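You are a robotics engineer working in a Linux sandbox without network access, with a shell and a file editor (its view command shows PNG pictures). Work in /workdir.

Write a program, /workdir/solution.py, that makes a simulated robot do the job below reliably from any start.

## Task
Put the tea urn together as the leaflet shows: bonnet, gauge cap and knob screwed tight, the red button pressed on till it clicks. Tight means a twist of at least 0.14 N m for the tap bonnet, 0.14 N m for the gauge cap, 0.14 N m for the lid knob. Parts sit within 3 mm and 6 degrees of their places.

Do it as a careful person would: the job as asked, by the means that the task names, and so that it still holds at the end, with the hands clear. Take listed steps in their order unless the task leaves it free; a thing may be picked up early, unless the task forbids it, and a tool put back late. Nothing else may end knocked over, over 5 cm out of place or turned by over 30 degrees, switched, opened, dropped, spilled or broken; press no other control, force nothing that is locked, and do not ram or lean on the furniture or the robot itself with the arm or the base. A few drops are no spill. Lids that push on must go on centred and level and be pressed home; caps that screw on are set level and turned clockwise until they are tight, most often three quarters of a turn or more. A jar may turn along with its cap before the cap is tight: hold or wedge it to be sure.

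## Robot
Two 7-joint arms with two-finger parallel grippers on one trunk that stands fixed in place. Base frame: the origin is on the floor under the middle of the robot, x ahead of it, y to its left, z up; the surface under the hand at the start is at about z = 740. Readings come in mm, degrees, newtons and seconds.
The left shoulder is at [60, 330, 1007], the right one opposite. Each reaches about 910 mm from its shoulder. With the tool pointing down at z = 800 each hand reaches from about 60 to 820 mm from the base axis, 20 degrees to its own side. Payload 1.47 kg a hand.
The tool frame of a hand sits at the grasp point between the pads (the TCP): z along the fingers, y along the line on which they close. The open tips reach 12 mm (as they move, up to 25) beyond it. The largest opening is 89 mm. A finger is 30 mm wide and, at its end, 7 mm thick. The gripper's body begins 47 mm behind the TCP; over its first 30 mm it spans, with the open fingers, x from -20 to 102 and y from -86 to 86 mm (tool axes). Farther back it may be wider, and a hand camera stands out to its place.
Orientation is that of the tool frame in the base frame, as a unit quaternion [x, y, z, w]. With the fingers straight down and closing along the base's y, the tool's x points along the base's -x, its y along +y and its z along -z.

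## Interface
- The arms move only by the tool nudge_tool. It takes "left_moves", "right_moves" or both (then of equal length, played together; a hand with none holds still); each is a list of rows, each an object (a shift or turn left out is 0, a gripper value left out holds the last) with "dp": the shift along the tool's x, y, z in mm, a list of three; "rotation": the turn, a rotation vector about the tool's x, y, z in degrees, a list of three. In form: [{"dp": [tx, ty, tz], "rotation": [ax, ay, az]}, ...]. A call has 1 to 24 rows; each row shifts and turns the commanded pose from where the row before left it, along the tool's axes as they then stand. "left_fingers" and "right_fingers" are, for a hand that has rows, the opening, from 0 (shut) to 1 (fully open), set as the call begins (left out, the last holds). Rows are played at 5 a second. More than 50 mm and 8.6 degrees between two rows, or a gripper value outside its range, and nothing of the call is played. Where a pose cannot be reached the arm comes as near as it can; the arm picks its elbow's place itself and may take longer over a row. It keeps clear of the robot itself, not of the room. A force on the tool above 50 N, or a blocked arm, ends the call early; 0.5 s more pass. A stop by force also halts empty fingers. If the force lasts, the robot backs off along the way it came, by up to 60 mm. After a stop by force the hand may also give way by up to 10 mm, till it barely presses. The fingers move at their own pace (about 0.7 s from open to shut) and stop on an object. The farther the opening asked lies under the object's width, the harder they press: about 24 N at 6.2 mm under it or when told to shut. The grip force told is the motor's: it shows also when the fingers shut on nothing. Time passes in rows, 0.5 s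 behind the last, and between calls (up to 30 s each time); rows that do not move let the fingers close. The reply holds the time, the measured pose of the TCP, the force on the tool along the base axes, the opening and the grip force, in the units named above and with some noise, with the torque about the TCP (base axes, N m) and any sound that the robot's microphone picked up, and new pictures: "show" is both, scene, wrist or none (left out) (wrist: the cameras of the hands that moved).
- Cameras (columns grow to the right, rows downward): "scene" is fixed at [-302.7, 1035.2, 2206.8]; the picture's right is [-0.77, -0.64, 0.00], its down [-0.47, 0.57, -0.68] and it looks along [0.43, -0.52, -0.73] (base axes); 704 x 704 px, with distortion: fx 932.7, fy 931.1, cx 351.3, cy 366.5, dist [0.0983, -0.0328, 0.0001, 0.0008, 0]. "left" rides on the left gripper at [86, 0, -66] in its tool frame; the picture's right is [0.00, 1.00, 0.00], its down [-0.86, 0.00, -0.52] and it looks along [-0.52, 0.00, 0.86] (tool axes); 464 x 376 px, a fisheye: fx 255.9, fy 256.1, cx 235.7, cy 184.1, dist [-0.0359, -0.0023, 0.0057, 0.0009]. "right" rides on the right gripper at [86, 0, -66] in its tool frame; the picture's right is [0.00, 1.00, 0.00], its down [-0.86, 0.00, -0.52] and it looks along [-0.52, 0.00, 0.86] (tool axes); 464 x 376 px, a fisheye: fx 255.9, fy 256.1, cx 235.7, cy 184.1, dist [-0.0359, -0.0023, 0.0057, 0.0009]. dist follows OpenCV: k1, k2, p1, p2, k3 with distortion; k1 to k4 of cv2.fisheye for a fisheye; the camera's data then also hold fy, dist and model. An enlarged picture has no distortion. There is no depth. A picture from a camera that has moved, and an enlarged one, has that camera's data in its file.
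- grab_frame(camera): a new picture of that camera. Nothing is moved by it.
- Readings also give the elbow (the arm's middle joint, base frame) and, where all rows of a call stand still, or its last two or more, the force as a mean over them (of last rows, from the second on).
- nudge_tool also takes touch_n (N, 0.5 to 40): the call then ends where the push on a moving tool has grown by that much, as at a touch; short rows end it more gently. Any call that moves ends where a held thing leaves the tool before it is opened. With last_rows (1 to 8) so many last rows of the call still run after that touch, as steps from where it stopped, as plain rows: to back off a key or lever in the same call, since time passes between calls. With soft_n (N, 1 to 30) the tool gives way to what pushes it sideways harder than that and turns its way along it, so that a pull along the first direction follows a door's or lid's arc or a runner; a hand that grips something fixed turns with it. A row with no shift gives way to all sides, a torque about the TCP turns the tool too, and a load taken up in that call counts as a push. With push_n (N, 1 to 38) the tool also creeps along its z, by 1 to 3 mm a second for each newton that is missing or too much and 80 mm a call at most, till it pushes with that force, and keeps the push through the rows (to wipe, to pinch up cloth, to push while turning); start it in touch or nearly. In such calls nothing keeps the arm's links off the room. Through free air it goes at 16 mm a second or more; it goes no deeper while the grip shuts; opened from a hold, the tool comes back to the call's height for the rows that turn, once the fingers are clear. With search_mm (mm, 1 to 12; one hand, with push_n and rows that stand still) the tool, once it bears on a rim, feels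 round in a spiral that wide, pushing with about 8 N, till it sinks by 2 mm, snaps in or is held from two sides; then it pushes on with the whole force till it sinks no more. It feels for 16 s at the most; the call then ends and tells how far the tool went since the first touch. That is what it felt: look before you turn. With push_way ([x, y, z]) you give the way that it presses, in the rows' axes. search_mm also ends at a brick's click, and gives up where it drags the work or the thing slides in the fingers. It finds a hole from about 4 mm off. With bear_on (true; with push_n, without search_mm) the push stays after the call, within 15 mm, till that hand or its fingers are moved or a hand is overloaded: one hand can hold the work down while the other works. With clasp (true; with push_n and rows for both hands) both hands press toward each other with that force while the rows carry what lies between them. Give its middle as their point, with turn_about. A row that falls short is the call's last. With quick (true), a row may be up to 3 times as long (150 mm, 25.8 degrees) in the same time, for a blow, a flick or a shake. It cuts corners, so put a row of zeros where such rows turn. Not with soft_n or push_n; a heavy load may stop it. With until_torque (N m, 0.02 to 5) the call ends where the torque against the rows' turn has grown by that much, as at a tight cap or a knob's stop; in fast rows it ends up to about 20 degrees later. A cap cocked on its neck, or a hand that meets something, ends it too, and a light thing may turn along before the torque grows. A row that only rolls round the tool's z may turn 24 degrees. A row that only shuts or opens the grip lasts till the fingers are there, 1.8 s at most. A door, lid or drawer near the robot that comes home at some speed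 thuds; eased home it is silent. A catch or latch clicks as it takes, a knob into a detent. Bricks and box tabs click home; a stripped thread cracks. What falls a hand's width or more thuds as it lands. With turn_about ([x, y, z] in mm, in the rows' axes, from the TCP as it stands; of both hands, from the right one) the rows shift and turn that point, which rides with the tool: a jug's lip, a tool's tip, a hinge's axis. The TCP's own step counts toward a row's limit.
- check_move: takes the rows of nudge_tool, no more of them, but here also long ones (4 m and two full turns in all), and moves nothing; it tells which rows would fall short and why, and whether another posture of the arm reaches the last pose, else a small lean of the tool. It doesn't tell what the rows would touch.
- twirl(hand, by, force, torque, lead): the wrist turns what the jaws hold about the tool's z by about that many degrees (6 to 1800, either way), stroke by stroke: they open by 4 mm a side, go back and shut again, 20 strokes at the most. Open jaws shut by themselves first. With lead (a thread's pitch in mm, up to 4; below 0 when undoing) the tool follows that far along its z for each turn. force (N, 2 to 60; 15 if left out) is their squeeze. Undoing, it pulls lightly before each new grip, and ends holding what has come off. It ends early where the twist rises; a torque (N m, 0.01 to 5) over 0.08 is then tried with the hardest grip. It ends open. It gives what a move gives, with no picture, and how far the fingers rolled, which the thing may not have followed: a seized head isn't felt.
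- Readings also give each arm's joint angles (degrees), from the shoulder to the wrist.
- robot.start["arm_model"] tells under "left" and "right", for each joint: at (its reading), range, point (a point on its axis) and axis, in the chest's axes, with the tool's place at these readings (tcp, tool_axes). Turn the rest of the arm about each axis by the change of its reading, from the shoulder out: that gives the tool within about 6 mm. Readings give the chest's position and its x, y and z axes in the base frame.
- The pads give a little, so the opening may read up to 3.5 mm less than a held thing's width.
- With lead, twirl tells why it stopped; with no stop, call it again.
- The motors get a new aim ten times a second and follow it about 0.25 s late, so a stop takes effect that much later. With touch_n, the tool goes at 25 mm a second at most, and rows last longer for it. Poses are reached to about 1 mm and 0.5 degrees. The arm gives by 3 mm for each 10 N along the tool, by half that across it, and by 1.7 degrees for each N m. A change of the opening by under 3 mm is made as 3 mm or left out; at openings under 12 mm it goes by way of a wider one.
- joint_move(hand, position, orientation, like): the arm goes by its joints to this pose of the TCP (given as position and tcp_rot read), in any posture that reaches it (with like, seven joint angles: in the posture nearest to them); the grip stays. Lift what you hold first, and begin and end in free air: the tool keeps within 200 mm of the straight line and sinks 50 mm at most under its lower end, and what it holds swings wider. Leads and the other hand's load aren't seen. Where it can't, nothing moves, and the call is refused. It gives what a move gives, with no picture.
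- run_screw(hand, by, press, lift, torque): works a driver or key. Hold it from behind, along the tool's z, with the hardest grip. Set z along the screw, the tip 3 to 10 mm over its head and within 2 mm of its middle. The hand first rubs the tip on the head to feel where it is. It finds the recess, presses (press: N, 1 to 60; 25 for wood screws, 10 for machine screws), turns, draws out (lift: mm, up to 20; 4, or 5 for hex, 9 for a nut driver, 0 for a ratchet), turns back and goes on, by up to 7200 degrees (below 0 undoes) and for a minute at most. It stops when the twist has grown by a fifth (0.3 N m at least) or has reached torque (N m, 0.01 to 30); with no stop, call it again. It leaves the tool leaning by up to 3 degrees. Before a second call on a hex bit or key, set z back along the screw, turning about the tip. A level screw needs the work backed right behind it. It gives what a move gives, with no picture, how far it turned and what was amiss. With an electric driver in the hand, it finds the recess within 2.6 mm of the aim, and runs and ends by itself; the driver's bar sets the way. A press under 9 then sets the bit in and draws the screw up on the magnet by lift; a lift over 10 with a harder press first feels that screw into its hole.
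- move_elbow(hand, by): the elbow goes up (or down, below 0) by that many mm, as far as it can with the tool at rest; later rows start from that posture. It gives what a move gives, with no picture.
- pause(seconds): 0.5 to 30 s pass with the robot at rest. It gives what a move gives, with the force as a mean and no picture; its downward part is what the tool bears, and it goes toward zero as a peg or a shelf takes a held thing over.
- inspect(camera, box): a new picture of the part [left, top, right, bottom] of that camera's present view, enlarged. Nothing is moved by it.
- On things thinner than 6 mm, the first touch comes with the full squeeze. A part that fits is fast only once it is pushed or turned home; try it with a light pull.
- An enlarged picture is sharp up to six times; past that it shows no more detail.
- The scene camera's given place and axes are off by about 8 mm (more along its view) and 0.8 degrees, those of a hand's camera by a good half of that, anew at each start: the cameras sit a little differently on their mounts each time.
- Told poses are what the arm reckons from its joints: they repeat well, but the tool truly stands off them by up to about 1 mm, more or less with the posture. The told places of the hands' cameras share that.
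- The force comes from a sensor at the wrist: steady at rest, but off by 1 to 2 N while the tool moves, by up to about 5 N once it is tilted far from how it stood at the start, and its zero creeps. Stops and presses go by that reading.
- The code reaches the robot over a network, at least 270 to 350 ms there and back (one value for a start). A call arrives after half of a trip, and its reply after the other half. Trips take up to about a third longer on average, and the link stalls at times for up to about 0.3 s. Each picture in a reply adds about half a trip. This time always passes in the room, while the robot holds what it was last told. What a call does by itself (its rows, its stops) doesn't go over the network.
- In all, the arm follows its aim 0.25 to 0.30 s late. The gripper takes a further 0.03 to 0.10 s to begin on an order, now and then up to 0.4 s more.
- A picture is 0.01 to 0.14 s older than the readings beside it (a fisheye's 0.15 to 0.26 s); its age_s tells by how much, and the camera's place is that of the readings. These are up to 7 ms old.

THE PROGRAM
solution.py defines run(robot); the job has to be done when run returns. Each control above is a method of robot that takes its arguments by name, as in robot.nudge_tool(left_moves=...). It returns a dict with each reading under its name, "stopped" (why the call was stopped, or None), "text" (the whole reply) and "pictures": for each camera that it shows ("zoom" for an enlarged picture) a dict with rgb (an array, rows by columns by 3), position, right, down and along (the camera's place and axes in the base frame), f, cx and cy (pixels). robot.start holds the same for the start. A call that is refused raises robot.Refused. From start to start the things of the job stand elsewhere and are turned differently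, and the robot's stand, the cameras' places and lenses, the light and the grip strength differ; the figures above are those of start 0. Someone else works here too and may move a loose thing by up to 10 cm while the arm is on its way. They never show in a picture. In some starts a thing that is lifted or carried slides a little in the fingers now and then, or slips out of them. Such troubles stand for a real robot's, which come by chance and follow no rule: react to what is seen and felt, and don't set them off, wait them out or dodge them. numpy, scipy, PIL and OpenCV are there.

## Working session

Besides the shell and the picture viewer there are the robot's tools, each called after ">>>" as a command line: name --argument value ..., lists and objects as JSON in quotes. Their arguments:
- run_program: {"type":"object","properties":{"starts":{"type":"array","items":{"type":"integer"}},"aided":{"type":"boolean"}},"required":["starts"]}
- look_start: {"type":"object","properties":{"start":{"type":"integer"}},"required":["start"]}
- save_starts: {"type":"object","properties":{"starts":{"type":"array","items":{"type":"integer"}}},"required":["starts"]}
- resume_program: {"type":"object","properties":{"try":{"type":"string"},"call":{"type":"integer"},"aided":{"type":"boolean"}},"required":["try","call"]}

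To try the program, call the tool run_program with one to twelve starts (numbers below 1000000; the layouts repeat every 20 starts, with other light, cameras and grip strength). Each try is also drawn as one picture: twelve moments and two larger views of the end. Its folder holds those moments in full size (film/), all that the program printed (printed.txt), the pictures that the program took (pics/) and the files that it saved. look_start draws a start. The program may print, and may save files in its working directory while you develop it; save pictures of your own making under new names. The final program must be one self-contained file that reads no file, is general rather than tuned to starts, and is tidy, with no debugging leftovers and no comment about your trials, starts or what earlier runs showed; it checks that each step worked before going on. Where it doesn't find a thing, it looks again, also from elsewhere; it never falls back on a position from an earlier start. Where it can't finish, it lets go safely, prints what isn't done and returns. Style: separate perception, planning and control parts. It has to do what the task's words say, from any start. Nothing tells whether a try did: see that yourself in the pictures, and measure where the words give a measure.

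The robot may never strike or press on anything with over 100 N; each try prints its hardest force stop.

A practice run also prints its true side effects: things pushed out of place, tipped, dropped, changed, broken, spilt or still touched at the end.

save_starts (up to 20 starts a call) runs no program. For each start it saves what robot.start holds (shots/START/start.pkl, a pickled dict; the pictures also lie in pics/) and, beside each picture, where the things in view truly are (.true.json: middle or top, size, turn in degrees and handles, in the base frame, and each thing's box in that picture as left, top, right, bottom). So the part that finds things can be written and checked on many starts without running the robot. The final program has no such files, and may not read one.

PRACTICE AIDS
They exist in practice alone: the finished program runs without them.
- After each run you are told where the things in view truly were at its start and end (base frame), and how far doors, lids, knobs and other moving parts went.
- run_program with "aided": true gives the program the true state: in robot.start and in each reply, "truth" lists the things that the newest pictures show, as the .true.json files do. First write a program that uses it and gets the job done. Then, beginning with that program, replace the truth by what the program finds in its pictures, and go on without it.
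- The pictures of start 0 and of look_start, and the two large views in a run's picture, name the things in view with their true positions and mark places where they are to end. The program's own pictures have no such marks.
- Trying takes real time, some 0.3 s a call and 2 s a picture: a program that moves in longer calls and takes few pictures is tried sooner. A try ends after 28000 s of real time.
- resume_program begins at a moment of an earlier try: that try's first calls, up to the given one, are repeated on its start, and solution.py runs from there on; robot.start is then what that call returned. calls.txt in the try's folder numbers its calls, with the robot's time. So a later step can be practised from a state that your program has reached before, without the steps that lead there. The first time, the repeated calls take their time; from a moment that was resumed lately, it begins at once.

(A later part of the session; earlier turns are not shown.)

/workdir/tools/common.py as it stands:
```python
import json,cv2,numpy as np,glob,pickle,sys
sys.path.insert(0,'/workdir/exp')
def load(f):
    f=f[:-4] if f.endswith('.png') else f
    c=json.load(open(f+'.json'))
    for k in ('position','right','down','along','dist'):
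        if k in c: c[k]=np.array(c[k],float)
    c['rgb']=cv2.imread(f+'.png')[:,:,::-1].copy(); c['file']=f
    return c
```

```bash
cd /workdir && cat src/50_job.py; cat exp/dev.py exp/f1.py; cat tools/dev.sh tools/sub.py
```

```text
# ======================================================================================
# The job
# ======================================================================================

# Where a hand looks the table over from: how far ahead, how far to its own side, and its yaw.
OVERVIEW = np.array([(325, 205, 0), (440, 120, 90), (620, 120, 90), (685, 300, 180), (620, 520, 270), (415, 520, 270)])
DETOURS = np.array([(0, 0, 0), (-35, -35, 20), (-20, 45, 35)])
# Where it looks at the urn from to learn how its camera sits: how far ahead of the urn, and its yaw.
AROUND_URN = [(-90, 0), (-20, 0), (0, 90), (0, 180)]
ATTEMPTS = 7


class Job:
    """Finds the urn and its parts, and fits one part after the other."""

    def __init__(self, robot):
        self.hands = {side: Hand(robot, side) for side in ("right", "left")}
        self.arms = {side: hand.arm for side, hand in self.hands.items()}
        self.hand = self.hands["right"]
        bases = [(ARM_BASE, shift(*arm.shoulder[:2], TABLE)) for arm in self.arms.values()]
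        self.room = Room([(PLATFORM, shift(z=TABLE)), *bases])
        self.calibrated = set()
        self.detours = itertools.cycle(DETOURS)
        self.misses = []     # parts, each with a pose at which a close look didn't show it
        self.grip = None
        self.origin = None   # where the held part was taken from

    # Looking around

    def park(self, hand):
        hand.travel(self.room, shift(290, 520 * hand.arm.sign, 1110) @ attitude(90 * hand.arm.sign))

    def call_on(self, side):
        """The hand of this side, with the other one out of its way."""
        for hand in self.hands.values():
            if hand.side != side:
                self.park(hand)
        self.hand = self.hands[side]
        return self.hand

    def look_from(self, stations):
        """Views from these places and yaws, or from as near to them as the arm gets."""
        hand, views = self.hand, []
        for place, yaw in stations:
            pose = within_reach(hand.arm, shift(*place) @ attitude(yaw * hand.arm.sign))
            if pose is not None:
                hand.travel(self.room, pose, opening=FULL_OPENING)
                hand.rest()
                views.append(hand.frame())
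        return views

    def find_urn(self, overview):
        """Finds the urn and, from it, how the camera of the working hand sits."""
        room = self.room
        urn = room.urn
        if urn is None:
            overview += self.look_from(((x, 0, TABLE + 390), 0) for x in (520, 400))
            urn = find_rim(overview, (250, -350), (850, 350), 4.0)
            log('rim', place_of(urn))
        views = self.look_from((apply(urn, (ahead, ahead / 3, 345)), yaw) for ahead, yaw in AROUND_URN)
        mount, urn, support = calibrate(views, urn)
        log('cal', place_of(mount), rotation_of(mount), place_of(urn), yaw_of(urn), support)
        if support < 0.62:
            raise Trouble("the urn's edges don't show clearly")
        self.hand.mount, room.urn = mount, urn if room.urn is None else blend(room.urn, urn, 0.5)
        self.calibrated.add(self.hand.side)

    def survey(self):
        """Looks the table over with both hands, each time from other places, and notes what stands where."""
        room, views, spots = self.room, [], OVERVIEW + next(self.detours)
        for side in sorted(self.hands, key=lambda side: side != self.hand.side):
            hand = self.call_on(side)
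            overview = self.look_from(((x, y * hand.arm.sign, TABLE + 330), yaw) for x, y, yaw in spots)
            if side not in self.calibrated:
                self.find_urn(overview)
            for view in overview:
                view.pose = view.told @ hand.mount
                view.blockers += [thing for thing in room.fixed() if thing[0] is not HOLDER]
            views += overview
        chart = Chart(views, (100, -760), (940, 720), 1.5)
        if GAUGE_TUBE not in room.fitted:
            room.holder = None
        room.loose = find_parts(chart, [part for part in PARTS if part not in room.fitted], room.fixed(), self.misses)
        if GAUGE_TUBE in room.loose:
            room.holder = room.loose[GAUGE_TUBE] @ shift(z=-GAUGE_TUBE.stands)
        room.clutter, room.brink = chart.unknown(room.things())

    def locate(self, part):
        """The part's pose by a close look, or None if it isn't where it was last seen."""
        expected, view = self.room.loose[part], self.hand.frame()
        view.blockers += self.room.around(place_of(expected), part)
        seen, support = refine([view], part.shape, expected, (3, 3, 0, 0, 0, 4 * part.oblong))
        confirmed = any(missed is part and norm(place_of(pose) - place_of(expected)) < 10 for missed, pose in self.misses)
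        if support > (0.22 if confirmed else 0.35):
            return seen
        self.misses.append((part, expected))
        return None

    # Taking and setting down

    def approach(self, part, choice):
        """Brings a hand over the part. Gives the plan for it, with its grasp set right by a close look."""
        for _ in range(3):
            plans = plan_part(self.arms, self.room, part)
            if not plans:
                del self.room.loose[part]
                raise Trouble(f"no hand can take the {part.name} where it is")
            plan, expected = plans[choice % len(plans)], self.room.loose[part]
            log('plan', part.name, plan.side, 'pitch %.0f' % (180 - tilt_of(plan.grasp)), 'yaw %.0f -> %.0f' % (wrap(yaw_of(plan.grasp) + 180), wrap(yaw_of(plan.release) + 180)), 'risk %.0f cost %.0f' % (plan.risk, plan.cost), 'spot', None if plan.spot is None else place_of(plan.spot))
            self.call_on(plan.side).travel(self.room, shift(z=look_height(part)) @ plan.grasp, opening=opening_for(part))
            seen = self.locate(part)
            if seen is None:
                del self.room.loose[part]
                raise Trouble(f"the {part.name} is not where it was seen")
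            self.room.loose[part] = seen
            if mismatch(expected, seen) < 7:
                break
        return replace(plan, grasp=seen @ inverse(expected) @ plan.grasp)

    def pick(self, part, plan):
        hand, above = self.hand, shift(z=part.height - part.floor + 10) @ plan.grasp
        hand.probe(line(hand.aim, above, 5) + line(above, plan.grasp, 4), 4.0)
        if mismatch(hand.pose, plan.grasp) > 2.5:
            raise Trouble(f"the fingers didn't get down beside the {part.name}")
        hand.set_fingers(0)
        log('   gap', hand.gap, hand.squeeze, hand.force)
        held = inverse(hand.pose) @ plan.grasp @ inverse(plan.in_part)
        held[1, 3] = inverse(plan.in_part)[1, 3]
        self.grip = Grip(hand, part, held)
        self.grip.make_sure()
        self.origin = self.grip.pose
        del self.room.loose[part]
        hand.rise_to(hand.aim[2, 3] + look_height(part))

    def set_down(self, pose):
        """Sets the held part down on the table, or into its holder."""
        grip, hand, part = self.grip, self.hand, self.grip.part
        above = shift(z=look_height(part) + 8 * part.stands) @ grip.tool_for(pose)
        hand.travel(self.room, above, grip.load)
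        level = 35 if part.stands else 18
        grip.pass_gate(yaw_of(pose), np.array([*pose[:2, 3], TABLE + level]), part.stands, part.stands - 6)
        self.room.loose[part] = shift(*grip.pose[:2, 3], TABLE + part.stands) @ turn(z=yaw_of(pose))
        hand.set_fingers(opening_for(part))
        self.grip = None
        hand.rise_to(above[2, 3])

    # Fitting

    def line_up(self):
        """Looks at the held part and at its gates. Gives the points where the two will meet."""
        grip, hand, part, room = self.grip, self.hand, self.grip.part, self.room
        gates = [(gate, room.urn @ shift(*gate.place)) for gate in part.gates]
        edges = [apply(pose, gate.shape.outline(500 * UP)[:, :3]) for gate, pose in gates]
        view = hand.close_up(np.vstack([apply(grip.pose, part.skin), *edges]))
        grip.make_sure()
        pose = find_in_hand(view, part, grip.pose, hand.pose)
        if pose is None:
            raise Trouble(f"the {part.name} doesn't sit in the fingers as it was taken")
        slid, grip.held = mismatch(grip.pose, pose), inverse(hand.pose) @ pose
        if slid > 9:
            raise Trouble(f"the {part.name} has slid in the fingers")
        view.blockers += [(part.shape, pose), (URN, room.urn)]
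        view.blockers += [(other.shape, room.site(other)) for other in room.fitted if other.site != part.gates[0].place]
        points = []
        for gate, expected in gates:
            seen, support = refine([view], gate.shape, expected, (1.5, 1.5, 0, 0, 0, 0))
            points.append(apply(room.urn, (*part.site[:2], gate.level)) + (support > 0.4) * (seen - expected)[:3, 3])
        return points

    def seat(self, hover, facing):
        """Brings the held part from where it hovers down onto its seat."""
        grip, hand, part = self.grip, self.hand, self.grip.part
        hand.move(hover, 20)
        points = self.line_up()
        if part is DRIP_PAN:
            points[0] -= 8 * self.room.urn[:3, 0]
        hand.move(grip.tool_for(foot_pose(facing, points[0], part.over)), 15)
        hand.sounds.clear()
        if part is DRIP_GRID:
            grip.hinge_in(facing, points[0])
        else:
            grip.lower(facing, points)
        if grip.foot > part.rest + 3:
            grip.press(8)
        if abs(grip.foot - part.rest) > 3.5:
            raise Trouble(f"the {part.name} rests {grip.foot - part.rest:.0f} mm above its seat")
        if part.oblong:
            grip.slide_to(self.room.site(part))
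        elif part is TAP_BUTTON:
            grip.snap_on()
        elif part.thread:
            Screwing(grip, self.room).run()

    def fit(self, plan):
        """Takes the held part to its site, makes it fast and looks whether it stays there."""
        grip, hand, part = self.grip, self.hand, self.grip.part
        hover = hover_pose(part, plan.release)
        hand.travel(self.room, shift(*part.entry) @ hover, grip.load)
        try:
            self.seat(hover, yaw_of(plan.release @ inverse(plan.in_part)))
            grip.let_go()
        except Trouble:
            if not grip.holds or grip.is_fast():
                grip.let_go()
            raise
        finally:
            hand.rise_to(hand.aim[2, 3] + part.over - grip.foot)
            if part.oblong:
                hand.move(shift(*part.entry) @ hover, 20)
        self.grip = None
        self.check(part)
        self.room.fitted.append(part)

    def check(self, part):
        site = self.room.site(part)
        view = self.hand.close_up(apply(site, part.skin))
        view.blockers += self.room.fixed()
        seen, support = refine([view], part.shape, site, (1.5, 1.5, 3, 0, 0, 2 * part.oblong))
        log('CHECK', part.name, place_of(inverse(site) @ seen), '%.2f' % support)

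    def recover(self):
        """Puts back what the hand still holds, or else opens it, and takes it up into free air."""
        hand, grip = self.hand, self.grip
        if grip is not None and grip.holds:
            for pose in [self.origin, *free_spots(self.room, grip.part)[:3]]:
                try:
                    return self.set_down(pose)
                except Trouble as trouble:
                    print(f"{grip.part.name}: {trouble}")
                    if not grip.holds:
                        break
        if hand.squeeze > 8:
            hand.set_fingers(hand.gap + 10)
        self.grip = None

    def work_on(self, part):
        failures = 0
        for _ in range(ATTEMPTS):
            try:
                if part not in self.room.loose:
                    self.survey()
                if part not in self.room.loose:
                    raise Trouble(f"the {part.name} is not to be seen")
                plan = self.approach(part, failures // 2)
                self.pick(part, plan)
                if plan.spot is None:
                    return self.fit(plan)
                self.set_down(plan.release @ inverse(plan.in_part))
            except Trouble as trouble:
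                print(f"{part.name}: {trouble}")
                log('TROUBLE', part.name, trouble)
                failures += 1
                self.recover()
        raise Trouble(f"the {part.name} could not be fitted")

    def assemble(self):
        for hand in self.hands.values():
            hand.rise_to(TABLE + 390)
        for part in PARTS:
            if part not in self.room.fitted:
                self.work_on(part)

    def finish(self):
        for hand in self.hands.values():
            self.park(hand)


def run(robot):
    job = Job(robot)
    for stage in job.assemble, job.finish:
        try:
            stage()
        except Trouble as trouble:
            print(f"Stopped: {trouble}.")
    left = [part.name for part in PARTS if part not in job.room.fitted]
    print(f"Not done: {', '.join(left)}." if left else "The urn is put together.")


# ---------------- development wrapper (never part of the final file) ----------------
import pickle, base64, time, os, traceback
np.set_printoptions(precision=2, suppress=True, linewidth=170)
LOG = open('log.txt', 'w')
def log(*a): print(*a, file=LOG, flush=True)
class Tracer:
    def __init__(s, robot, start=None, n=0):
        s.robot, s.Refused, s.n, s.truth = robot, robot.Refused, n, {}
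        s.start = dict(robot.start)
        if start:
            for k in ('arm_model', 'pictures'): s.start[k] = start[k]
            s.first = start
        else: s.first = robot.start
        s.note(robot.start)
    def note(s, r):
        t = r.get('truth') or []
        for x in (t['things'] if isinstance(t, dict) else t): s.truth[x['name']] = dict(x, n=s.n)
    def __getattr__(s, name):
        def f(**k):
            s.n += 1
            try: r = getattr(s.robot, name)(**k)
            except s.robot.Refused as e:
                log('#%d' % s.n, name, 'REFUSED', e); raise
            s.note(r)
            side = k.get('hand') or k.get('camera') or ('left' if 'left_moves' in k else 'right' if 'right_moves' in k else getattr(s, 'side', 'left'))
            s.side = side if side != 'scene' else s.side
            if name in ('inspect', 'grab_frame', 'check_move'): log('#%d' % s.n, name, side, r['text'][:300] if name == 'check_move' else '')
            else:
                g = lambda q: np.array(r[side + '_' + q])
                o = {a: (np.round(b, 2).tolist() if not isinstance(b, (str, bool)) else b) for a, b in k.items() if not a.endswith('_moves') and a not in ('position', 'orientation', 'like', 'hand')}
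                snd = [x for x in r['text'].replace('\n', ' ').split('. ') if any(w in x.lower() for w in ('sound', 'click', 'thud', 'crack', 'microphone', 'felt', 'short'))]
                R = Rotation.from_quat(g('tcp_rot')).as_matrix()
                log('#%d %.0fs' % (s.n, r['clock']), name[:5], side[0], len(k.get(side + '_moves', [])), o or '', 'p', g('position'), 'yaw %.1f' % wrap(yaw_of(R) + 180), 'f', g('contact_force'), 'm', g('moment'), 'gap', g('finger_gap'), g('finger_force'), ('STOP ' + str(r['stopped'])[8:].replace('the commanded pose now lies on the row', '').replace('the force on the tool changed by as much as was asked', 'touch')[:90]) if r['stopped'] else '')
                odd = [x for x in r['text'].split('\n') if not x.startswith(('left', 'right', 'chest', 'clock', 'stopped'))]
                if odd: log('    TEXT', odd)
            return r
        return f
TR = [None]
def draw(view, shape, pose, tag):
    k = 1.5; im = cv2.resize(np.sqrt(view.rgb[:, :, ::-1] * 255.).astype(np.uint8), None, fx=k, fy=k)
    for u in view.project(apply(pose, view.edge_points(shape, pose)[:, :3])): cv2.circle(im, tuple((((u + .5) * k - .5) * 16).astype(int)), 14, (0, 0, 255), -1, 16, 4)
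    cv2.imwrite('fit_%03d_%s.jpg' % (TR[0].n, tag), im)
_refine = refine; _count = [0]
def refine(views, shape, pose, spread, *a, **k):
    out, sup = _refine(views, shape, pose, spread, *a, **k); d = inverse(pose) @ out; _count[0] += 1
    log('   fit', _count[0], 'at', place_of(out), 'd', place_of(d), rotation_of(d), 'sup %.2f' % sup)
    if len(views) <= 2:
        draw(views[0], shape, out, str(_count[0]))
        pickle.dump(([dict(v.__dict__, image=None, rgb=None, blockers=[p for _, p in v.blockers]) for v in views], pose, out, spread), open('fit_%03d_%d.pkl' % (TR[0].n, _count[0]), 'wb'))
    return out, sup
def snapshot(job, tag):
    named = lambda d: {p.name: v for p, v in d.items()}
    first = {'arm_model': TR[0].first['arm_model'], 'pictures': {k: dict(v, rgb=np.zeros((376, 464, 3), np.uint8)) for k, v in TR[0].first['pictures'].items() if k != 'scene'}}
    g = lambda q: q and (q.gaps[::6, ::6].clip(-120, 120).astype(np.int8), q.corner, 6 * q.step)
    st = dict(n=TR[0].n, start=first, urn=job.room.urn, loose=named(job.room.loose), fitted=[p.name for p in job.room.fitted], truth=TR[0].truth, side=job.hand.side,
              hands={k: (h.mount, h.camera) for k, h in job.hands.items()}, holder=job.room.holder, clutter=g(job.room.clutter), brink=g(job.room.brink))
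    import zlib; open('state_%03d_%s.b64' % (TR[0].n, tag.replace(' ', '_')), 'wb').write(base64.b64encode(zlib.compress(pickle.dumps(st))))
    log('=== state', TR[0].n, tag, 'cpu %.0f' % time.process_time())
def restore(robot):
    import zlib; st = pickle.loads(zlib.decompress(base64.b64decode(STATE)))
    TR[0] = Tracer(robot, st['start'], st['n']); TR[0].truth = {**st['truth'], **TR[0].truth}
    job = Job(TR[0]); by = {p.name: p for p in PARTS}; room = job.room
    room.urn = st['urn']; room.loose = {by[k]: v for k, v in st['loose'].items()}; room.fitted = [by[k] for k in st['fitted']]
    room.clutter, room.brink = (st[k] and Ground(st[k][0].astype(float), *st[k][1:]) for k in ('clutter', 'brink')); room.holder = st['holder']
    job.calibrated = set(job.hands) if room.urn is not None else set(); job.hand = job.hands[st['side']]
    for k, h in job.hands.items(): h.mount, h.camera = st['hands'][k]
    return job
CUR = [None]
def tlog(tag, part):
    t = TR[0].truth.get(part.name)
    if t: log('   TRUTH', tag, part.name, t['centre'], 'z', t.get('foot_top_z'), 'tilt', t.get('tilt'), 'yaw', t.get('yaw'), 'age', TR[0].n - t['n'])
def wrap_method(cls, name, before=None, after=None):
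    old = getattr(cls, name)
    def new(self, *a, **k):
        if before: before(self, *a, **k)
        try: return old(self, *a, **k)
        finally:
            if after: after(self, *a, **k)
    setattr(cls, name, new)
def _begin(job, part):
    CUR[0] = part
    if job.room.urn is not None: snapshot(job, part.name)
wrap_method(Job, 'work_on', before=_begin)
wrap_method(Job, 'survey', after=lambda job: snapshot(job, 'surveyed'))
wrap_method(Job, 'locate', after=lambda job, part: tlog('look', part))
wrap_method(Job, 'check', after=lambda job, part: tlog('end', part))
wrap_method(Job, 'line_up', after=lambda job: (tlog('hover', CUR[0]), log('   held', apply(job.grip.pose, (0, 0, CUR[0].height / 2)), 'tilt %.1f' % tilt_of(job.grip.pose))))
def true_pose(part):
    t = TR[0].truth[part.name]; return shift(*t['centre'][:2], 740 + part.stands) @ turn(z=t['yaw'] + 90)
def peek(job, point, half=60, tag=''):
    c = TR[0].first['pictures'].get('scene') or SCENE
    if c is None: return
    X = np.array([(np.array(point) - c['position']) @ np.array(c[k]) for k in ('right', 'down', 'along')]); u = X[:2] / X[2]; u = u * (1 + c['dist'][0] * (u @ u)) * c['f'] + [c['cx'], c['cy']]
    h = half * c['f'] / X[2]; u = np.clip(u, h, 704 - h)
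    TR[0].inspect(camera='scene', box=[float(a) for a in (*(u - h), *(u + h))])

SCENE = None

GROUPS = [PARTS[:2], PARTS[2:6], PARTS[6:8], PARTS[8:]]
ATTEMPTS = 4
class Dropped(Exception): pass
_recover = Job.recover
def recover(job):
    g = job.grip
    if g is not None and job.hand.gap < 2.5:
        log('DROP', g.part.name, place_of(job.hand.pose)); job.hand.rest(3); job.grip = None; job.hand.set_fingers(40); raise Dropped
    _recover(job)
Job.recover = recover
def run(robot):
    if 'STATE' in globals(): job = restore(robot)
    else: TR[0] = Tracer(robot); job = Job(TR[0])
    for hand in job.hands.values(): hand.rise_to(TABLE + 390) if 'STATE' not in globals() else None
    for group in GROUPS:
        for part in group:
            if part in job.room.fitted: continue
            try: job.work_on(part)
            except Exception as e:
                log(traceback.format_exc()); print('SKIP', part.name, repr(e)[:100])
                if part not in (TAP_SPRING, LEAF_BASKET, FILTER_DISC, SPREADER): break
    try: job.finish()
    except Exception: log(traceback.format_exc())
    snapshot(job, 'end'); print('fitted', len(job.room.fitted))
#!/bin/bash
# dev.sh main.py [state.b64]
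cd /workdir; cat src/[0-9]*.py exp/dev.py > solution.py
[ -n "$2" ] && echo "STATE='$(cat $2)'" >> solution.py
cat $1 >> solution.py; python3 -m py_compile solution.py; date
def sub(f,a,b):
    import glob
    f=glob.glob(f'/workdir/src/{f}*')[0] if not f.startswith('/') else f
    s=open(f).read(); assert s.count(a)==1,(f,a,s.count(a)); open(f,'w').write(s.replace(a,b))
def cut(f,a,b,new):
    """replace from marker a up to (not including) marker b"""
    import glob
    f=glob.glob(f'/workdir/src/{f}*')[0] if not f.startswith('/') else f
    s=open(f).read(); assert s.count(a)==1,(f,a,s.count(a)); i=s.index(a); j=len(s) if b is None else s.index(b,i+1); open(f,'w').write(s[:i]+new+s[j:])
```

```bash
cd /workdir && cat tools/mock.py tools/mockall.sh tools/lg.sh; ls runs | tail -30; cat exp/d1.py
```

```text
"""dry run of solution.py with a kinematic fake robot and stubbed perception: mock.py START..."""
import sys,os,time; sys.path.insert(0,'/workdir/tools')
from common import *
from scipy.spatial.transform import Rotation as Ro
def main(S):
    os.makedirs(f'/tmp/mock{S}',exist_ok=True); os.chdir(f'/tmp/mock{S}')
    for f in glob.glob('*'): os.remove(f)
    G={'__name__':'sol'}; exec(compile(open('/workdir/solution.py').read(),'/workdir/solution.py','exec'),G)
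    shift,turn,Block,Ground,place_of=[G[k] for k in 'shift turn Block Ground place_of'.split()]
    T={}
    for c in ('scene','left','right'):
        for t in json.load(open(f'/workdir/shots/{S}/pics/000_{c}.true.json'))['things']: T[t['name']]=t
    urn=shift(*(np.array(T['tea urn']['centre'][:2])+[50,18]),740)
    X,Y=np.meshgrid(np.arange(100,1000,5.),np.arange(-800,800,5.)); P=np.dstack([X,Y,0*X+745])-place_of(urn)*(1,1,0)
    class Chart:
        def __init__(s,*a): pass
        def unknown(s,things): return (Ground(np.minimum(Block((195,400),(58,525),(0,1e4)).distance(P),Block((-150,250),(-1000,-560),(0,1e4)).distance(P)),(100,-800),5.),Ground(-Block((-265,420),(-1200,560),(-1e4,1e4)).distance(P),(100,-800),5.))
    spare=iter([(330,-80),(330,80),(330,160)]); L={}
    for p in G['PARTS']:
        t=T.get(p.name); L[p]=shift(*t['centre'][:2],740+p.stands)@turn(z=t['yaw']+90) if t else shift(urn[0,3]+next(spare)[1]/4,urn[1,3]+150*(-1 if p.name[:2] in('ga','li','ur','se') else 1),740+p.stands)
    G.update(Chart=Chart,find_rim=lambda *a:urn,calibrate=lambda v,u:(np.eye(4),urn,.9),find_parts=lambda c,parts,*a:{p:L[p] for p in parts},refine=lambda v,sh,pose,*a,**k:(pose,.9))
    jobs=[]; init=G['Job'].__init__
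    def new(s,*a): jobs.append(s); init(s,*a)
    G['Job'].__init__=new
    cur=[None]; wo=G['Job'].work_on
    def work(s,part): cur[0]=part; R.turned=0; return wo(s,part)
    ap=G["Job"].approach
    def appr(s,part,*a): cur[0]=part; return ap(s,part,*a)
    G["Job"].approach=appr
    G['Job'].work_on=work
    class Robot:
        class Refused(Exception): pass
        def __init__(s):
            s.start=pickle.load(open(f'/workdir/shots/{S}/start.pkl','rb'))
            s.start['truth']=list(T.values()); s.r=dict(s.start); s.P={}; s.C={}; s.t=0; s.n=0; s.turned=0
            s.arms={k:G['Arm'](s.start,k) for k in ('left','right')}
            for k in ('left','right'):
                P=shift(*s.r[k+'_position']); P[:3,:3]=Ro.from_quat(s.r[k+'_tcp_rot']).as_matrix(); s.P[k]=P
                s.C[k]=np.linalg.inv(P)@G['View'](s.start['pictures'][k],s.start['pictures'][k]['position'],np.eye(4)).told
        def reply(s,**k):
            s.n+=1
            for h,P in s.P.items(): s.r[h+'_position']=P[:3,3].round(1); s.r[h+'_tcp_rot']=Ro.from_matrix(P[:3,:3]).as_quat().round(3)
            return {**s.r,'clock':s.t,**k}
        def nudge_tool(s,**k):
            part=cur[0]; grip=jobs[0].grip; out={}
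            for h in s.P:
                rows=k.get(h+'_moves',[]); assert len(rows)<=24
                if h+'_fingers' in k: s.r[h+'_finger_gap']=k[h+'_fingers']*88.8 or part.width; s.r[h+'_finger_force']=0 if k[h+'_fingers'] else 28
                for r in rows:
                    q=3 if k.get("quick") else 1; assert np.linalg.norm(r["dp"])<=50*q and np.linalg.norm(r["rotation"])<=8.6*q,r
                    N=s.P[h]@G['nudge']([*r['dp'],*r['rotation']]); s.t+=.2
                    if grip and s.r[h+'_finger_force']:
                        q=N@grip.held; at=np.linalg.norm((q-jobs[0].room.site(part))[:2,3])<12
                        if at and part.thread: s.turned+=np.linalg.norm(r['rotation'])
                        floor=740+(part.rest-min(part.thread,max(0,s.turned-30)*part.lead/360)-part.drop if at else part.stands)
                        if at and part.oblong and q[2,3]<floor+3 and q[0,3]>jobs[0].room.site(part)[0,3]+1:
                            s.P[h]=shift(x=jobs[0].room.site(part)[0,3]+1-q[0,3])@N; return s.reply(stopped='touch',text='')
                        if q[2,3]<floor:
                            N=shift(z=floor-q[2,3])@N
                            if 'touch_n' in k: s.P[h]=N; return s.reply(stopped='touch',text='heard: snap' if k['touch_n']>10 else '')
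                    s.P[h]=N
                if rows and s.arms[h].solve(s.P[h],0.) is None: print('UNREACHABLE',h,s.P[h][:3,3],part and part.name)
                if rows: s.r[h+'_moment']=[0,0,0.3*(s.r[h+'_finger_force']>0 and bool(part and part.thread) and s.turned>30+360*part.thread/part.lead)]
            s.t+=.9; return s.reply()
        def joint_move(s,hand,position,orientation,like):
            s.P[hand]=shift(*position); s.P[hand][:3,:3]=Ro.from_quat(orientation).as_matrix(); s.t+=4; return s.reply()
        def pause(s,seconds): return s.reply()
        def pic(s,c):
            if c=='scene': return s.start['pictures'][c]
            C=s.P[c]@s.C[c]; return dict(s.start['pictures'][c],rgb=np.full((376,464,3),90,np.uint8),position=C[:3,3],right=C[:3,0],down=C[:3,1],along=C[:3,2])
        def grab_frame(s,camera): return s.reply(pictures={camera:s.pic(camera)})
        def inspect(s,camera,box): return s.reply(pictures={'zoom':s.pic(camera)})
    R=Robot(); t0=time.process_time(); G['run'](R); print('mock',S,'done %.0f s, %d calls, cpu %.0f'%(R.t,R.n,time.process_time()-t0),flush=True)
for S in sys.argv[1:]: main(int(S))
cd /workdir; python3 tools/mock.py 0 1 2 3 4 5 6 7 8 9 > /tmp/o1 2>&1 & python3 tools/mock.py 10 11 12 13 14 15 16 17 18 19 > /tmp/o2 2>&1; wait; cat /tmp/o1 /tmp/o2 | grep -v "^fitted 15" | uniq -c | cut -c1-200
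#!/bin/bash
# lg.sh run [from to]: short log
d=$(ls -d /workdir/runs/$1* | head -1)
if [ -z "$2" ]; then grep -vE '^#[0-9]+ [0-9]+s .*[0-9] *$|^#[0-9]+ (inspect|grab)|^   cam' $d/log.txt | cut -c1-210 | tr -s ' '
else awk -v a=$2 -v b=$3 '/^#[0-9]+/{n=substr($1,2)+0} n>=a&&n<=b' $d/log.txt | cut -c1-230 | tr -s ' '; fi
019_start26
019_start27
019_start28
019_start29
019_start31
019_start33
020_start20
020_start22
020_start24
020_start29
020_start30
020_start32
020_start34
020_start35
020_start36
020_start37
020_start38
020_start39
021_start20
021_start21
021_start22
021_start23
021_start24
021_start25
021_start26
021_start27
021_start28
021_start29
021_start30
021_start31

def run(robot):
    TR[0] = Tracer(robot); job = Job(TR[0]); room = job.room
    rng = np.random.default_rng(int(robot.start['pictures']['left']['f'] * 1000))
    for hand in job.hands.values(): hand.rise_to(TABLE + 390)
    job.survey(); records = []
    def keep(view): return dict(view.__dict__, image=None, blockers=[p for _, p in view.blockers])
    for i in rng.permutation(15):
        part = PARTS[i]
        try:
            if part not in room.loose: continue
            plan = job.approach(part, 0); job.pick(part, plan); hand = job.hand; start = job.origin
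            h = rng.choice([130, 220, 300]); way = way_up(hand.arm, room, hand.aim, hand.body(job.grip.load))
            top = way[1] if len(way) == 2 else way[-1]
            if len(way) == 2: hand.rise_to(min(top[2, 3], hand.aim[2, 3] + h - job.grip.foot))
            else:
                for pose in way[1:]: hand.move(pose)
            h = job.grip.foot; inward = unit((np.array([430, 330 * hand.arm.sign, 0]) - place_of(hand.aim)) * (1, 1, 0))
            d = 60 * inward if h > 270 else 40 * UP
            try: hand.play([shift(*(k * d / 2)) @ hand.aim for k in (1, 2)], part.width + 3.5)
            except Trouble: pass
            job.grip = None; hand.set_fingers(FULL_OPENING); hand.rest(3); first = hand.frame()
            t = TR[0].truth[part.name]; log('DROPPED', part.name, 'h %.0f' % h, 'from', place_of(start), t, hand.sounds[-1:]); hand.sounds.clear()
            c = np.array(t['centre']); views = []
            if c[2] > 730:
                for tool in plan_looks(hand.arm, room, c, 85 + 0.8 * part.shape.size):
                    hand.travel(room, tool, opening=FULL_OPENING); hand.rest()
                    views.append(hand.close_up(c + circle(part.shape.size * 0.7 + 25, 0)[:, :3]))
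            records.append(dict(name=part.name, h=h, start=start, truth=TR[0].truth[part.name], first=keep(first), views=[keep(v) for v in views], loose={p.name: v for p, v in room.loose.items()}))
            room.clutter = Ground(np.minimum(room.clutter.gaps, np.hypot(*np.meshgrid(room.clutter.corner[0] + room.clutter.step * np.arange(room.clutter.gaps.shape[1]) - c[0], room.clutter.corner[1] + room.clutter.step * np.arange(room.clutter.gaps.shape[0]) - c[1])) + 10), room.clutter.corner, room.clutter.step)
        except Exception as e:
            log(traceback.format_exc())
            try: job.grip = None; job.hand.set_fingers(FULL_OPENING if job.hand.aim[2, 3] > 850 else job.hand.gap + 8)
            except Exception: pass
    pickle.dump(records, open('drops.pkl', 'wb'))
    log('FINAL SURVEY'); job.survey(); job.finish(); snapshot(job, 'end'); print(len(records))
```

```bash
cd /workdir && d=$(ls -d runs/020*start30); grep -n "=== state" $d/log.txt | head; awk '/=== state.*drip_pan|=== state.*drip pan/,/=== state.*tap plunger/' $d/log.txt | cut -c1-230 | grep -v "^#.*joint" | tail -75
```

```text
91:=== state 70 surveyed cpu 25
149:=== state 111 drip grid cpu 27
193:=== state 137 tap plunger cpu 28
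227:=== state 155 tap spring cpu 30
280:=== state 192 tap bonnet cpu 33
408:=== state 270 red tap button cpu 35
448:=== state 292 gauge tube cpu 37
496:=== state 322 gauge cap cpu 40
573:=== state 365 pump stem cpu 43
610:=== state 386 leaf basket cpu 45
```

```bash
cd /workdir && d=$(ls -d runs/020*start30); sed -n 92,193p $d/log.txt | cut -c1-215 | tr -s ' '
```

```text
plan drip pan left pitch 32 yaw -138 -> 0 risk 4 cost 67 spot None
#71 133s joint l 0 p [ 510.8 547.1 1053.8] yaw -137.8 f [ 0. -0.2 0.4] m [ 0.04 0.03 -0.01] gap 88.9 0.0 
#72 135s nudge l 1 {'left_fingers': 0.86} p [ 522.4 556.2 1025.9] yaw -138.0 f [ 0. -0.4 0.3] m [ 0.05 0.02 -0.01] gap 75.9 0.1 
#73 137s nudge l 1 {'left_fingers': 0.86} p [ 533.6 565.7 1000. ] yaw -138.0 f [ 0.1 -0.5 0.2] m [ 0.06 0.05 -0.04] gap 75.9 0.0 
#74 138s nudge l 1 {'left_fingers': 0.86} p [544.7 576.4 975.5] yaw -138.0 f [ 0.4 -0.6 1.9] m [ 0.14 -0.02 -0.06] gap 75.9 0.2 
#75 140s nudge l 1 {'left_fingers': 0.86} p [544.7 576.5 968.1] yaw -137.8 f [ 0.1 -0.5 0.5] m [ 0.08 0.02 -0.03] gap 75.9 0.1 
#76 141s nudge l 1 {'left_fingers': 0.86} p [544.5 576.3 972. ] yaw -137.9 f [ 0.1 -0.6 0.3] m [ 0.08 0.03 -0.04] gap 75.9 0.0 
#77 142s nudge l 1 {'left_fingers': 0.86} p [544.4 576.2 945.1] yaw -138.1 f [-0.1 -0.6 0.9] m [ 0.11 -0.02 -0.01] gap 75.9 0.1 
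#78 143s nudge l 1 {'left_fingers': 0.86} p [556.9 585.9 919.5] yaw -138.0 f [ 0.3 -0.4 1.4] m [ 0.1 0. -0.03] gap 75.9 0.6 
#79 144s nudge l 1 {'left_fingers': 0.86} p [556.1 585.8 889.8] yaw -138.1 f [ 0. -0.6 0.2] m [ 0.08 0.03 -0.02] gap 75.9 0.0 
#80 145s nudge l 1 {'left_fingers': 0.86} p [556.2 586.1 862.8] yaw -138.1 f [-0.2 -0.6 0. ] m [ 0.08 0.02 -0.02] gap 75.9 0.2 
#81 147s nudge l 1 {'left_fingers': 0.86} p [556.4 586.4 835.9] yaw -137.9 f [ 0.1 -0.6 0.5] m [ 0.09 0.02 -0.04] gap 75.9 0.1 
#82 grab_frame left 
 fit 1 at [532.59 568.2 740. ] d [0.79 2.25 0. ] [0. 0. 0.09] sup 0.87
 TRUTH look drip pan [532.0, 567.0, 750.0] z [740.0, 760.0] tilt 0 yaw 132.0 age 0
#83 151s nudge l 15 {'touch_n': 4.0} p [555.8 588.8 775.4] yaw -137.9 f [ 0. -0.6 0.4] m [ 0.09 0.01 -0.02] gap 75.9 0.0 
#84 153s nudge l 1 {'left_fingers': 0.0} p [555.8 588.8 775.7] yaw -137.9 f [ 0. -0.5 0.3] m [ 0.07 0.02 -0.02] gap 56.0 28.3 
 gap 56.0 28.3 [ 0. -0.5 0.3]
#85 155s nudge l 5 p [555.2 588.4 835.8] yaw -137.9 f [ 0.1 -0.5 0. ] m [ 0.07 0.03 -0.03] gap 56.0 28.2 
#86 156s nudge l 1 p [554.7 587.9 864.6] yaw -137.9 f [-0.1 -0.7 -0.8] m [ 0.07 0.05 -0.03] gap 56.0 28.0 
#87 158s nudge l 1 p [555. 588. 894.] yaw -138.1 f [ 0.1 -0.6 0.2] m [ 0.09 0.01 -0.04] gap 56.0 28.6 
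#88 159s nudge l 1 p [554.8 587.9 924.3] yaw -138.0 f [ 0.2 -0.9 0.6] m [ 0.15 0.01 -0.06] gap 56.0 28.0 
#89 161s nudge l 1 p [543.5 578.4 953. ] yaw -138.0 f [ 0.2 -0.7 0.9] m [ 0.13 -0.01 -0.06] gap 56.0 27.3 
#90 162s nudge l 1 p [543.3 578.2 982.1] yaw -138.0 f [ 0.1 -0.6 0.4] m [ 0.11 0. -0.03] gap 56.0 28.8 
#91 163s nudge l 1 p [ 531.5 568.4 1012.1] yaw -138.0 f [ 0. -0.7 0.9] m [ 0.15 -0.03 -0.04] gap 56.0 27.2 
#92 164s nudge l 1 p [ 520.7 557.6 1041.6] yaw -138.0 f [-0.1 -0.9 0.7] m [ 0.15 -0.02 -0.04] gap 56.0 28.2 
#93 165s nudge l 1 p [ 509.5 548.4 1067.7] yaw -137.9 f [-0.4 -1. -0.7] m [ 0.11 -0.01 -0.04] gap 56.0 28.1 
#94 166s nudge l 1 p [ 510.5 548.4 1073.1] yaw -138.0 f [ 0. -0.6 0.1] m [ 0.1 0. -0.02] gap 56.0 28.0 
#95 167s nudge l 1 p [ 509.3 549.2 1071. ] yaw -137.9 f [-0.1 -0.7 0.2] m [ 0.11 -0.03 -0.03] gap 56.0 27.9 
#96 170s joint l 0 p [ 437.4 215.1 1135.1] yaw 117.4 f [ 0.1 -0.6 -0.1] m [ 0.08 0.02 -0.01] gap 56.0 28.2 
#97 173s joint l 0 p [ 227.8 99.2 1071.1] yaw 0.3 f [-0.2 -0.8 0.3] m [0.12 0.02 0.07] gap 56.0 28.1 
#98 175s nudge l 6 p [227.6 99.3 818.2] yaw 0.3 f [-0.3 -0.9 0.2] m [0.12 0.01 0.08] gap 56.0 28.2 
#99 176s nudge l 2 p [260.6 99. 818.6] yaw 0.4 f [-0.1 -0.8 0.4] m [0.12 0.04 0.08] gap 56.0 27.4 
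#100 inspect left 
 fit 2 at [293.98 99.16 783.18] d [ 2.26 -0.06 0.2 ] [-0.11 -0.36 -0.16] sup 0.87
 fit 3 at [294.4 99.23 783.12] d [2.68 0. 0.14] [-0. -0.43 0. ] sup 0.86
 fit 4 at [294.46 99.17 783.12] d [ 0.06 -0.06 -0. ] [-0.11 -0.02 -0.13] sup 0.87
 inhand drip pan 0.87 0.87 [ 2.74 -0.06 0.14] [-0.11 -0.45 -0.13]
 fit 5 at [460.01 100.69 740. ] d [0.04 0.6 0. ] [0. 0. 0.] sup 0.89
 TRUTH hover drip pan [292.0, 100.0, 793.0] z [783.0, 803.0] tilt 0 yaw -90.0 age 0
 held [293.89 99.16 793.18] tilt 0.5
#101 178s nudge l 2 p [279.8 99.9 800. ] yaw 0.4 f [-0.2 -0.6 0.4] m [0.09 0.04 0.06] gap 56.0 27.8 
#102 182s nudge l 16 {'touch_n': 3.5} p [279.6 99.2 781.8] yaw 0.3 f [-0.2 -0.7 1.1] m [0.12 0.01 0.06] gap 56.0 28.2 STOP in row 15 (left hand): touch; 's line, as far along as the tool got
#103 184s nudge l 5 {'touch_n': 3.5} p [279.6 99.2 781.9] yaw 0.5 f [-0.5 -0.7 1.1] m [ 0.11 -0.03 0.07] gap 56.0 28.1 STOP in row 4 (left hand): touch; 's line, as far along as the tool got
 gate 12.5 (0, 0) True [312.89 99.41 6.39] [-0.5 -0.7 1.1]
#104 186s nudge l 14 {'touch_n': 3.5} p [283.2 99.4 782.3] yaw 0.5 f [ 0.2 -0.9 1. ] m [ 0.14 -0.04 0.06] gap 56.0 28.1 STOP in row 6 (left hand): touch; 's line, as far along as the tool got
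#105 188s nudge l 10 {'touch_n': 3.5} p [285.4 99.8 782.3] yaw 0.5 f [ 0. -0.6 1. ] m [ 0.12 -0.02 0.05] gap 56.0 28.0 STOP in row 6 (left hand): touch; 's line, as far along as the tool got
#106 189s nudge l 8 {'touch_n': 3.5} p [285.3 99.9 782.3] yaw 0.5 f [-0.2 -0.9 1.2] m [ 0.15 -0.03 0.07] gap 56.0 28.2 STOP in row 3 (left hand): touch; 's line, as far along as the tool got
 slid True [-1.64 0.72 0.54] [-0.2 -0.9 1.2]
#107 190s nudge l 1 p [284.9 99.3 782.1] yaw 0.6 f [ 1.1 -0.3 2.6] m [ 0.21 -0.15 0.09] gap 56.0 27.8 
#108 192s nudge l 1 {'left_fingers': 0.72} p [284. 99.5 781.4] yaw 0.5 f [-0.1 -0.8 0.7] m [0.11 0.03 0.06] gap 64.0 0.1 
#109 193s nudge l 2 p [284.1 100. 799.1] yaw 0.6 f [-0.3 -0.7 0.4] m [ 0.11 -0.01 0.06] gap 64.0 0.0 
#110 194s nudge l 3 p [226.8 99.5 817.4] yaw 0.5 f [-0.2 -0.7 0.6] m [0.11 0.02 0.06] gap 64.0 0.1 
#111 inspect left 
 fit 6 at [315.85 100.06 745.82] d [-4.12 0.78 -0.18] [0. 0. 0.34] sup 0.70
CHECK drip pan [-4.12 0.78 -0.18] 0.70
 TRUTH end drip pan [316.0, 100.0, 756.0] z [746.0, 766.0] tilt 0 yaw -90.0 age 0
=== state 111 drip grid cpu 27
plan drip grid left pitch 28 yaw -180 -> 0 risk 3 cost 64 spot None
#112 197s nudge l 6 p [ 226.9 99.2 1059.3] yaw -0.0 f [-0.4 -0.3 0.7] m [0.05 0. 0.04] gap 64.0 0.1 
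#113 200s joint l 0 p [ 422.7 539. 1060.5] yaw -179.9 f [ 0. -0.7 0.3] m [ 0.08 0.01 -0.06] gap 64.0 0.0 
#114 202s nudge l 5 {'left_fingers': 0.41} p [423.3 538.9 843.4] yaw -180.0 f [ 0.1 -0.5 0.2] m [ 0.05 0.01 -0.03] gap 36.0 0.2 
#115 grab_frame left 
 fit 7 at [389.72 539.75 740. ] d [0.22 0.75 0. ] [ 0. 0. -1.37] sup 0.81
 TRUTH look drip grid [389.0, 539.0, 753.0] z [740.0, 767.0] tilt 0 yaw 89.0 age 0
#116 206s nudge l 13 {'touch_n': 4.0} p [423.5 538.7 787.4] yaw 178.9 f [ 0. -0.7 0.5] m [ 0.08 -0.01 -0.05] gap 36.0 0.0 
#117 208s nudge l 1 {'left_fingers': 0.0} p [423.5 538.6 787.6] yaw 178.5 f [-0.2 -0.6 0.5] m [ 0.05 -0.01 -0.04] gap 16.1 27.6 
 gap 16.1 27.6 [-0.2 -0.6 0.5]
#118 209s nudge l 4 p [424. 539.2 842.9] yaw 178.5 f [ 0. -0.7 0.2] m [ 0.08 -0.01 -0.05] gap 16.1 28.0 
#119 211s nudge l 6 p [ 424. 538.4 1082.6] yaw 178.4 f [-0.2 -0.6 -0.3] m [ 0.06 -0.03 -0.03] gap 16.1 27.4 
#120 214s joint l 0 p [ 224.5 99.1 1082.9] yaw 0.2 f [-0.4 -0.7 0.5] m [0.11 0. 0.05] gap 16.1 28.0 
#121 216s nudge l 6 p [224.6 99.6 841.3] yaw 0.3 f [-0.3 -0.5 0.2] m [0.09 0.01 0.05] gap 16.1 28.1 
#122 218s nudge l 2 p [255.9 99.1 841.7] yaw 0.4 f [-0.7 -0.8 0.5] m [ 0.12 -0.02 0.05] gap 16.1 28.2 
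#123 inspect left 
 fit 8 at [290.45 99.72 794.25] d [0.84 0.23 0.21] [-0.27 0.06 0.63] sup 0.79
 fit 9 at [289.75 99.49 793.98] d [ 0.14 0. -0.05] [ 0. 0.98 -0. ] sup 0.77
 fit 10 at [289.65 99.73 794.05] d [-0.1 0.24 0.06] [-0.15 0.06 0.55] sup 0.86
 inhand drip grid 0.79 0.86 [0.04 0.24 0.01] [-0.15 1.05 0.55]
 fit 11 at [316.57 99.94 746. ] d [-3.39 0.66 0. ] [0. 0. 0.] sup 0.72
 TRUTH hover drip grid [289.0, 100.0, 807.0] z [794.0, 821.0] tilt 0 yaw -89.0 age 0
 held [290.49 99.77 807.75] tilt 0.3
#124 221s nudge l 3 p [281.4 100.3 823.9] yaw -0.7 f [-0.5 -0.6 0.3] m [ 0.09 -0.03 0.05] gap 16.1 27.9 
#125 224s nudge l 10 {'touch_n': 3.5} p [278.9 100.3 806.6] yaw -0.8 f [-0.4 -0.9 0.4] m [0.11 0.01 0.09] gap 16.1 27.9 
 gate 26.0 (0, 0) False [319.43 100.32 19.81] [-0.4 -0.9 0.4]
#126 226s nudge l 5 {'touch_n': 3.5} p [272.2 99.4 805.6] yaw -0.8 f [-0.3 -0.8 0.5] m [0.13 0.04 0.08] gap 16.1 27.6 
#127 228s nudge l 7 {'touch_n': 3.5} p [278.4 99.6 806.3] yaw -0.7 f [-0.2 -0.8 0.3] m [0.11 0.01 0.06] gap 16.1 27.8 
#128 231s nudge l 15 {'touch_n': 3.5} p [278.3 99.4 797.7] yaw -0.7 f [-0.4 -0.6 1. ] m [0.11 0. 0.06] gap 16.1 27.5 STOP in row 11 (left hand): touch; 's line, as far along as the tool got
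#129 233s nudge l 6 {'touch_n': 3.5} p [277.7 100.2 797.9] yaw -0.7 f [-0.3 -0.7 1. ] m [ 0.08 -0.02 0.06] gap 16.1 28.3 STOP in row 3 (left hand): touch; 's line, as far along as the tool got
#130 234s nudge l 6 {'touch_n': 3.5} p [277.6 100.2 797.9] yaw -0.7 f [-0.4 -0.6 1.1] m [ 0.08 -0.02 0.05] gap 16.1 28.2 STOP in row 3 (left hand): touch; 's line, as far along as the tool got
 hinged [312.45 100.32 10.67] [-0.4 -0.6 1.1]
#131 238s nudge l 14 {'touch_n': 3.5} p [288.2 99.9 798.3] yaw -0.7 f [-0.9 -0.7 0.4] m [0.1 0. 0.06] gap 16.1 28.6 STOP in row 14 (left hand): touch; 's line, as far along as the tool got
#132 239s nudge l 5 {'touch_n': 3.5} p [288.2 99.8 797.9] yaw -0.8 f [-1.1 -0.8 0.6] m [0.11 0. 0.07] gap 16.1 27.4 STOP in row 4 (left hand): touch; 's line, as far along as the tool got
 slid True [2.97 0.55 0.58] [-1.1 -0.8 0.6]
#133 240s nudge l 1 p [287.4 99.5 797.9] yaw -0.8 f [-0.5 -0.7 0.5] m [0.1 0. 0.05] gap 16.1 28.1 
#134 242s nudge l 1 {'left_fingers': 0.27} p [287.4 99.6 797.9] yaw -0.8 f [-0.5 -0.6 0.8] m [ 0.1 -0.02 0.05] gap 24.1 0.1 
#135 244s nudge l 2 p [288.2 99.7 824.6] yaw -0.8 f [-0.4 -0.6 0.7] m [ 0.09 -0.01 0.05] gap 24.1 0.3 
#136 246s nudge l 4 p [225.4 99.8 841.7] yaw 0.3 f [-0.4 -0.4 0.4] m [ 0.08 -0.04 0.04] gap 24.1 0.0 
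#137 inspect left 
 fit 12 at [319.29 100.94 749.37] d [-0.67 1.64 -0.63] [ 0. 0. -0.05] sup 0.84
CHECK drip grid [-0.67 1.64 -0.63] 0.84
 TRUTH end drip grid [321.0, 100.0, 763.0] z [750.0, 777.0] tilt 0 yaw -90.0 age 0
=== state 137 tap plunger cpu 28
```

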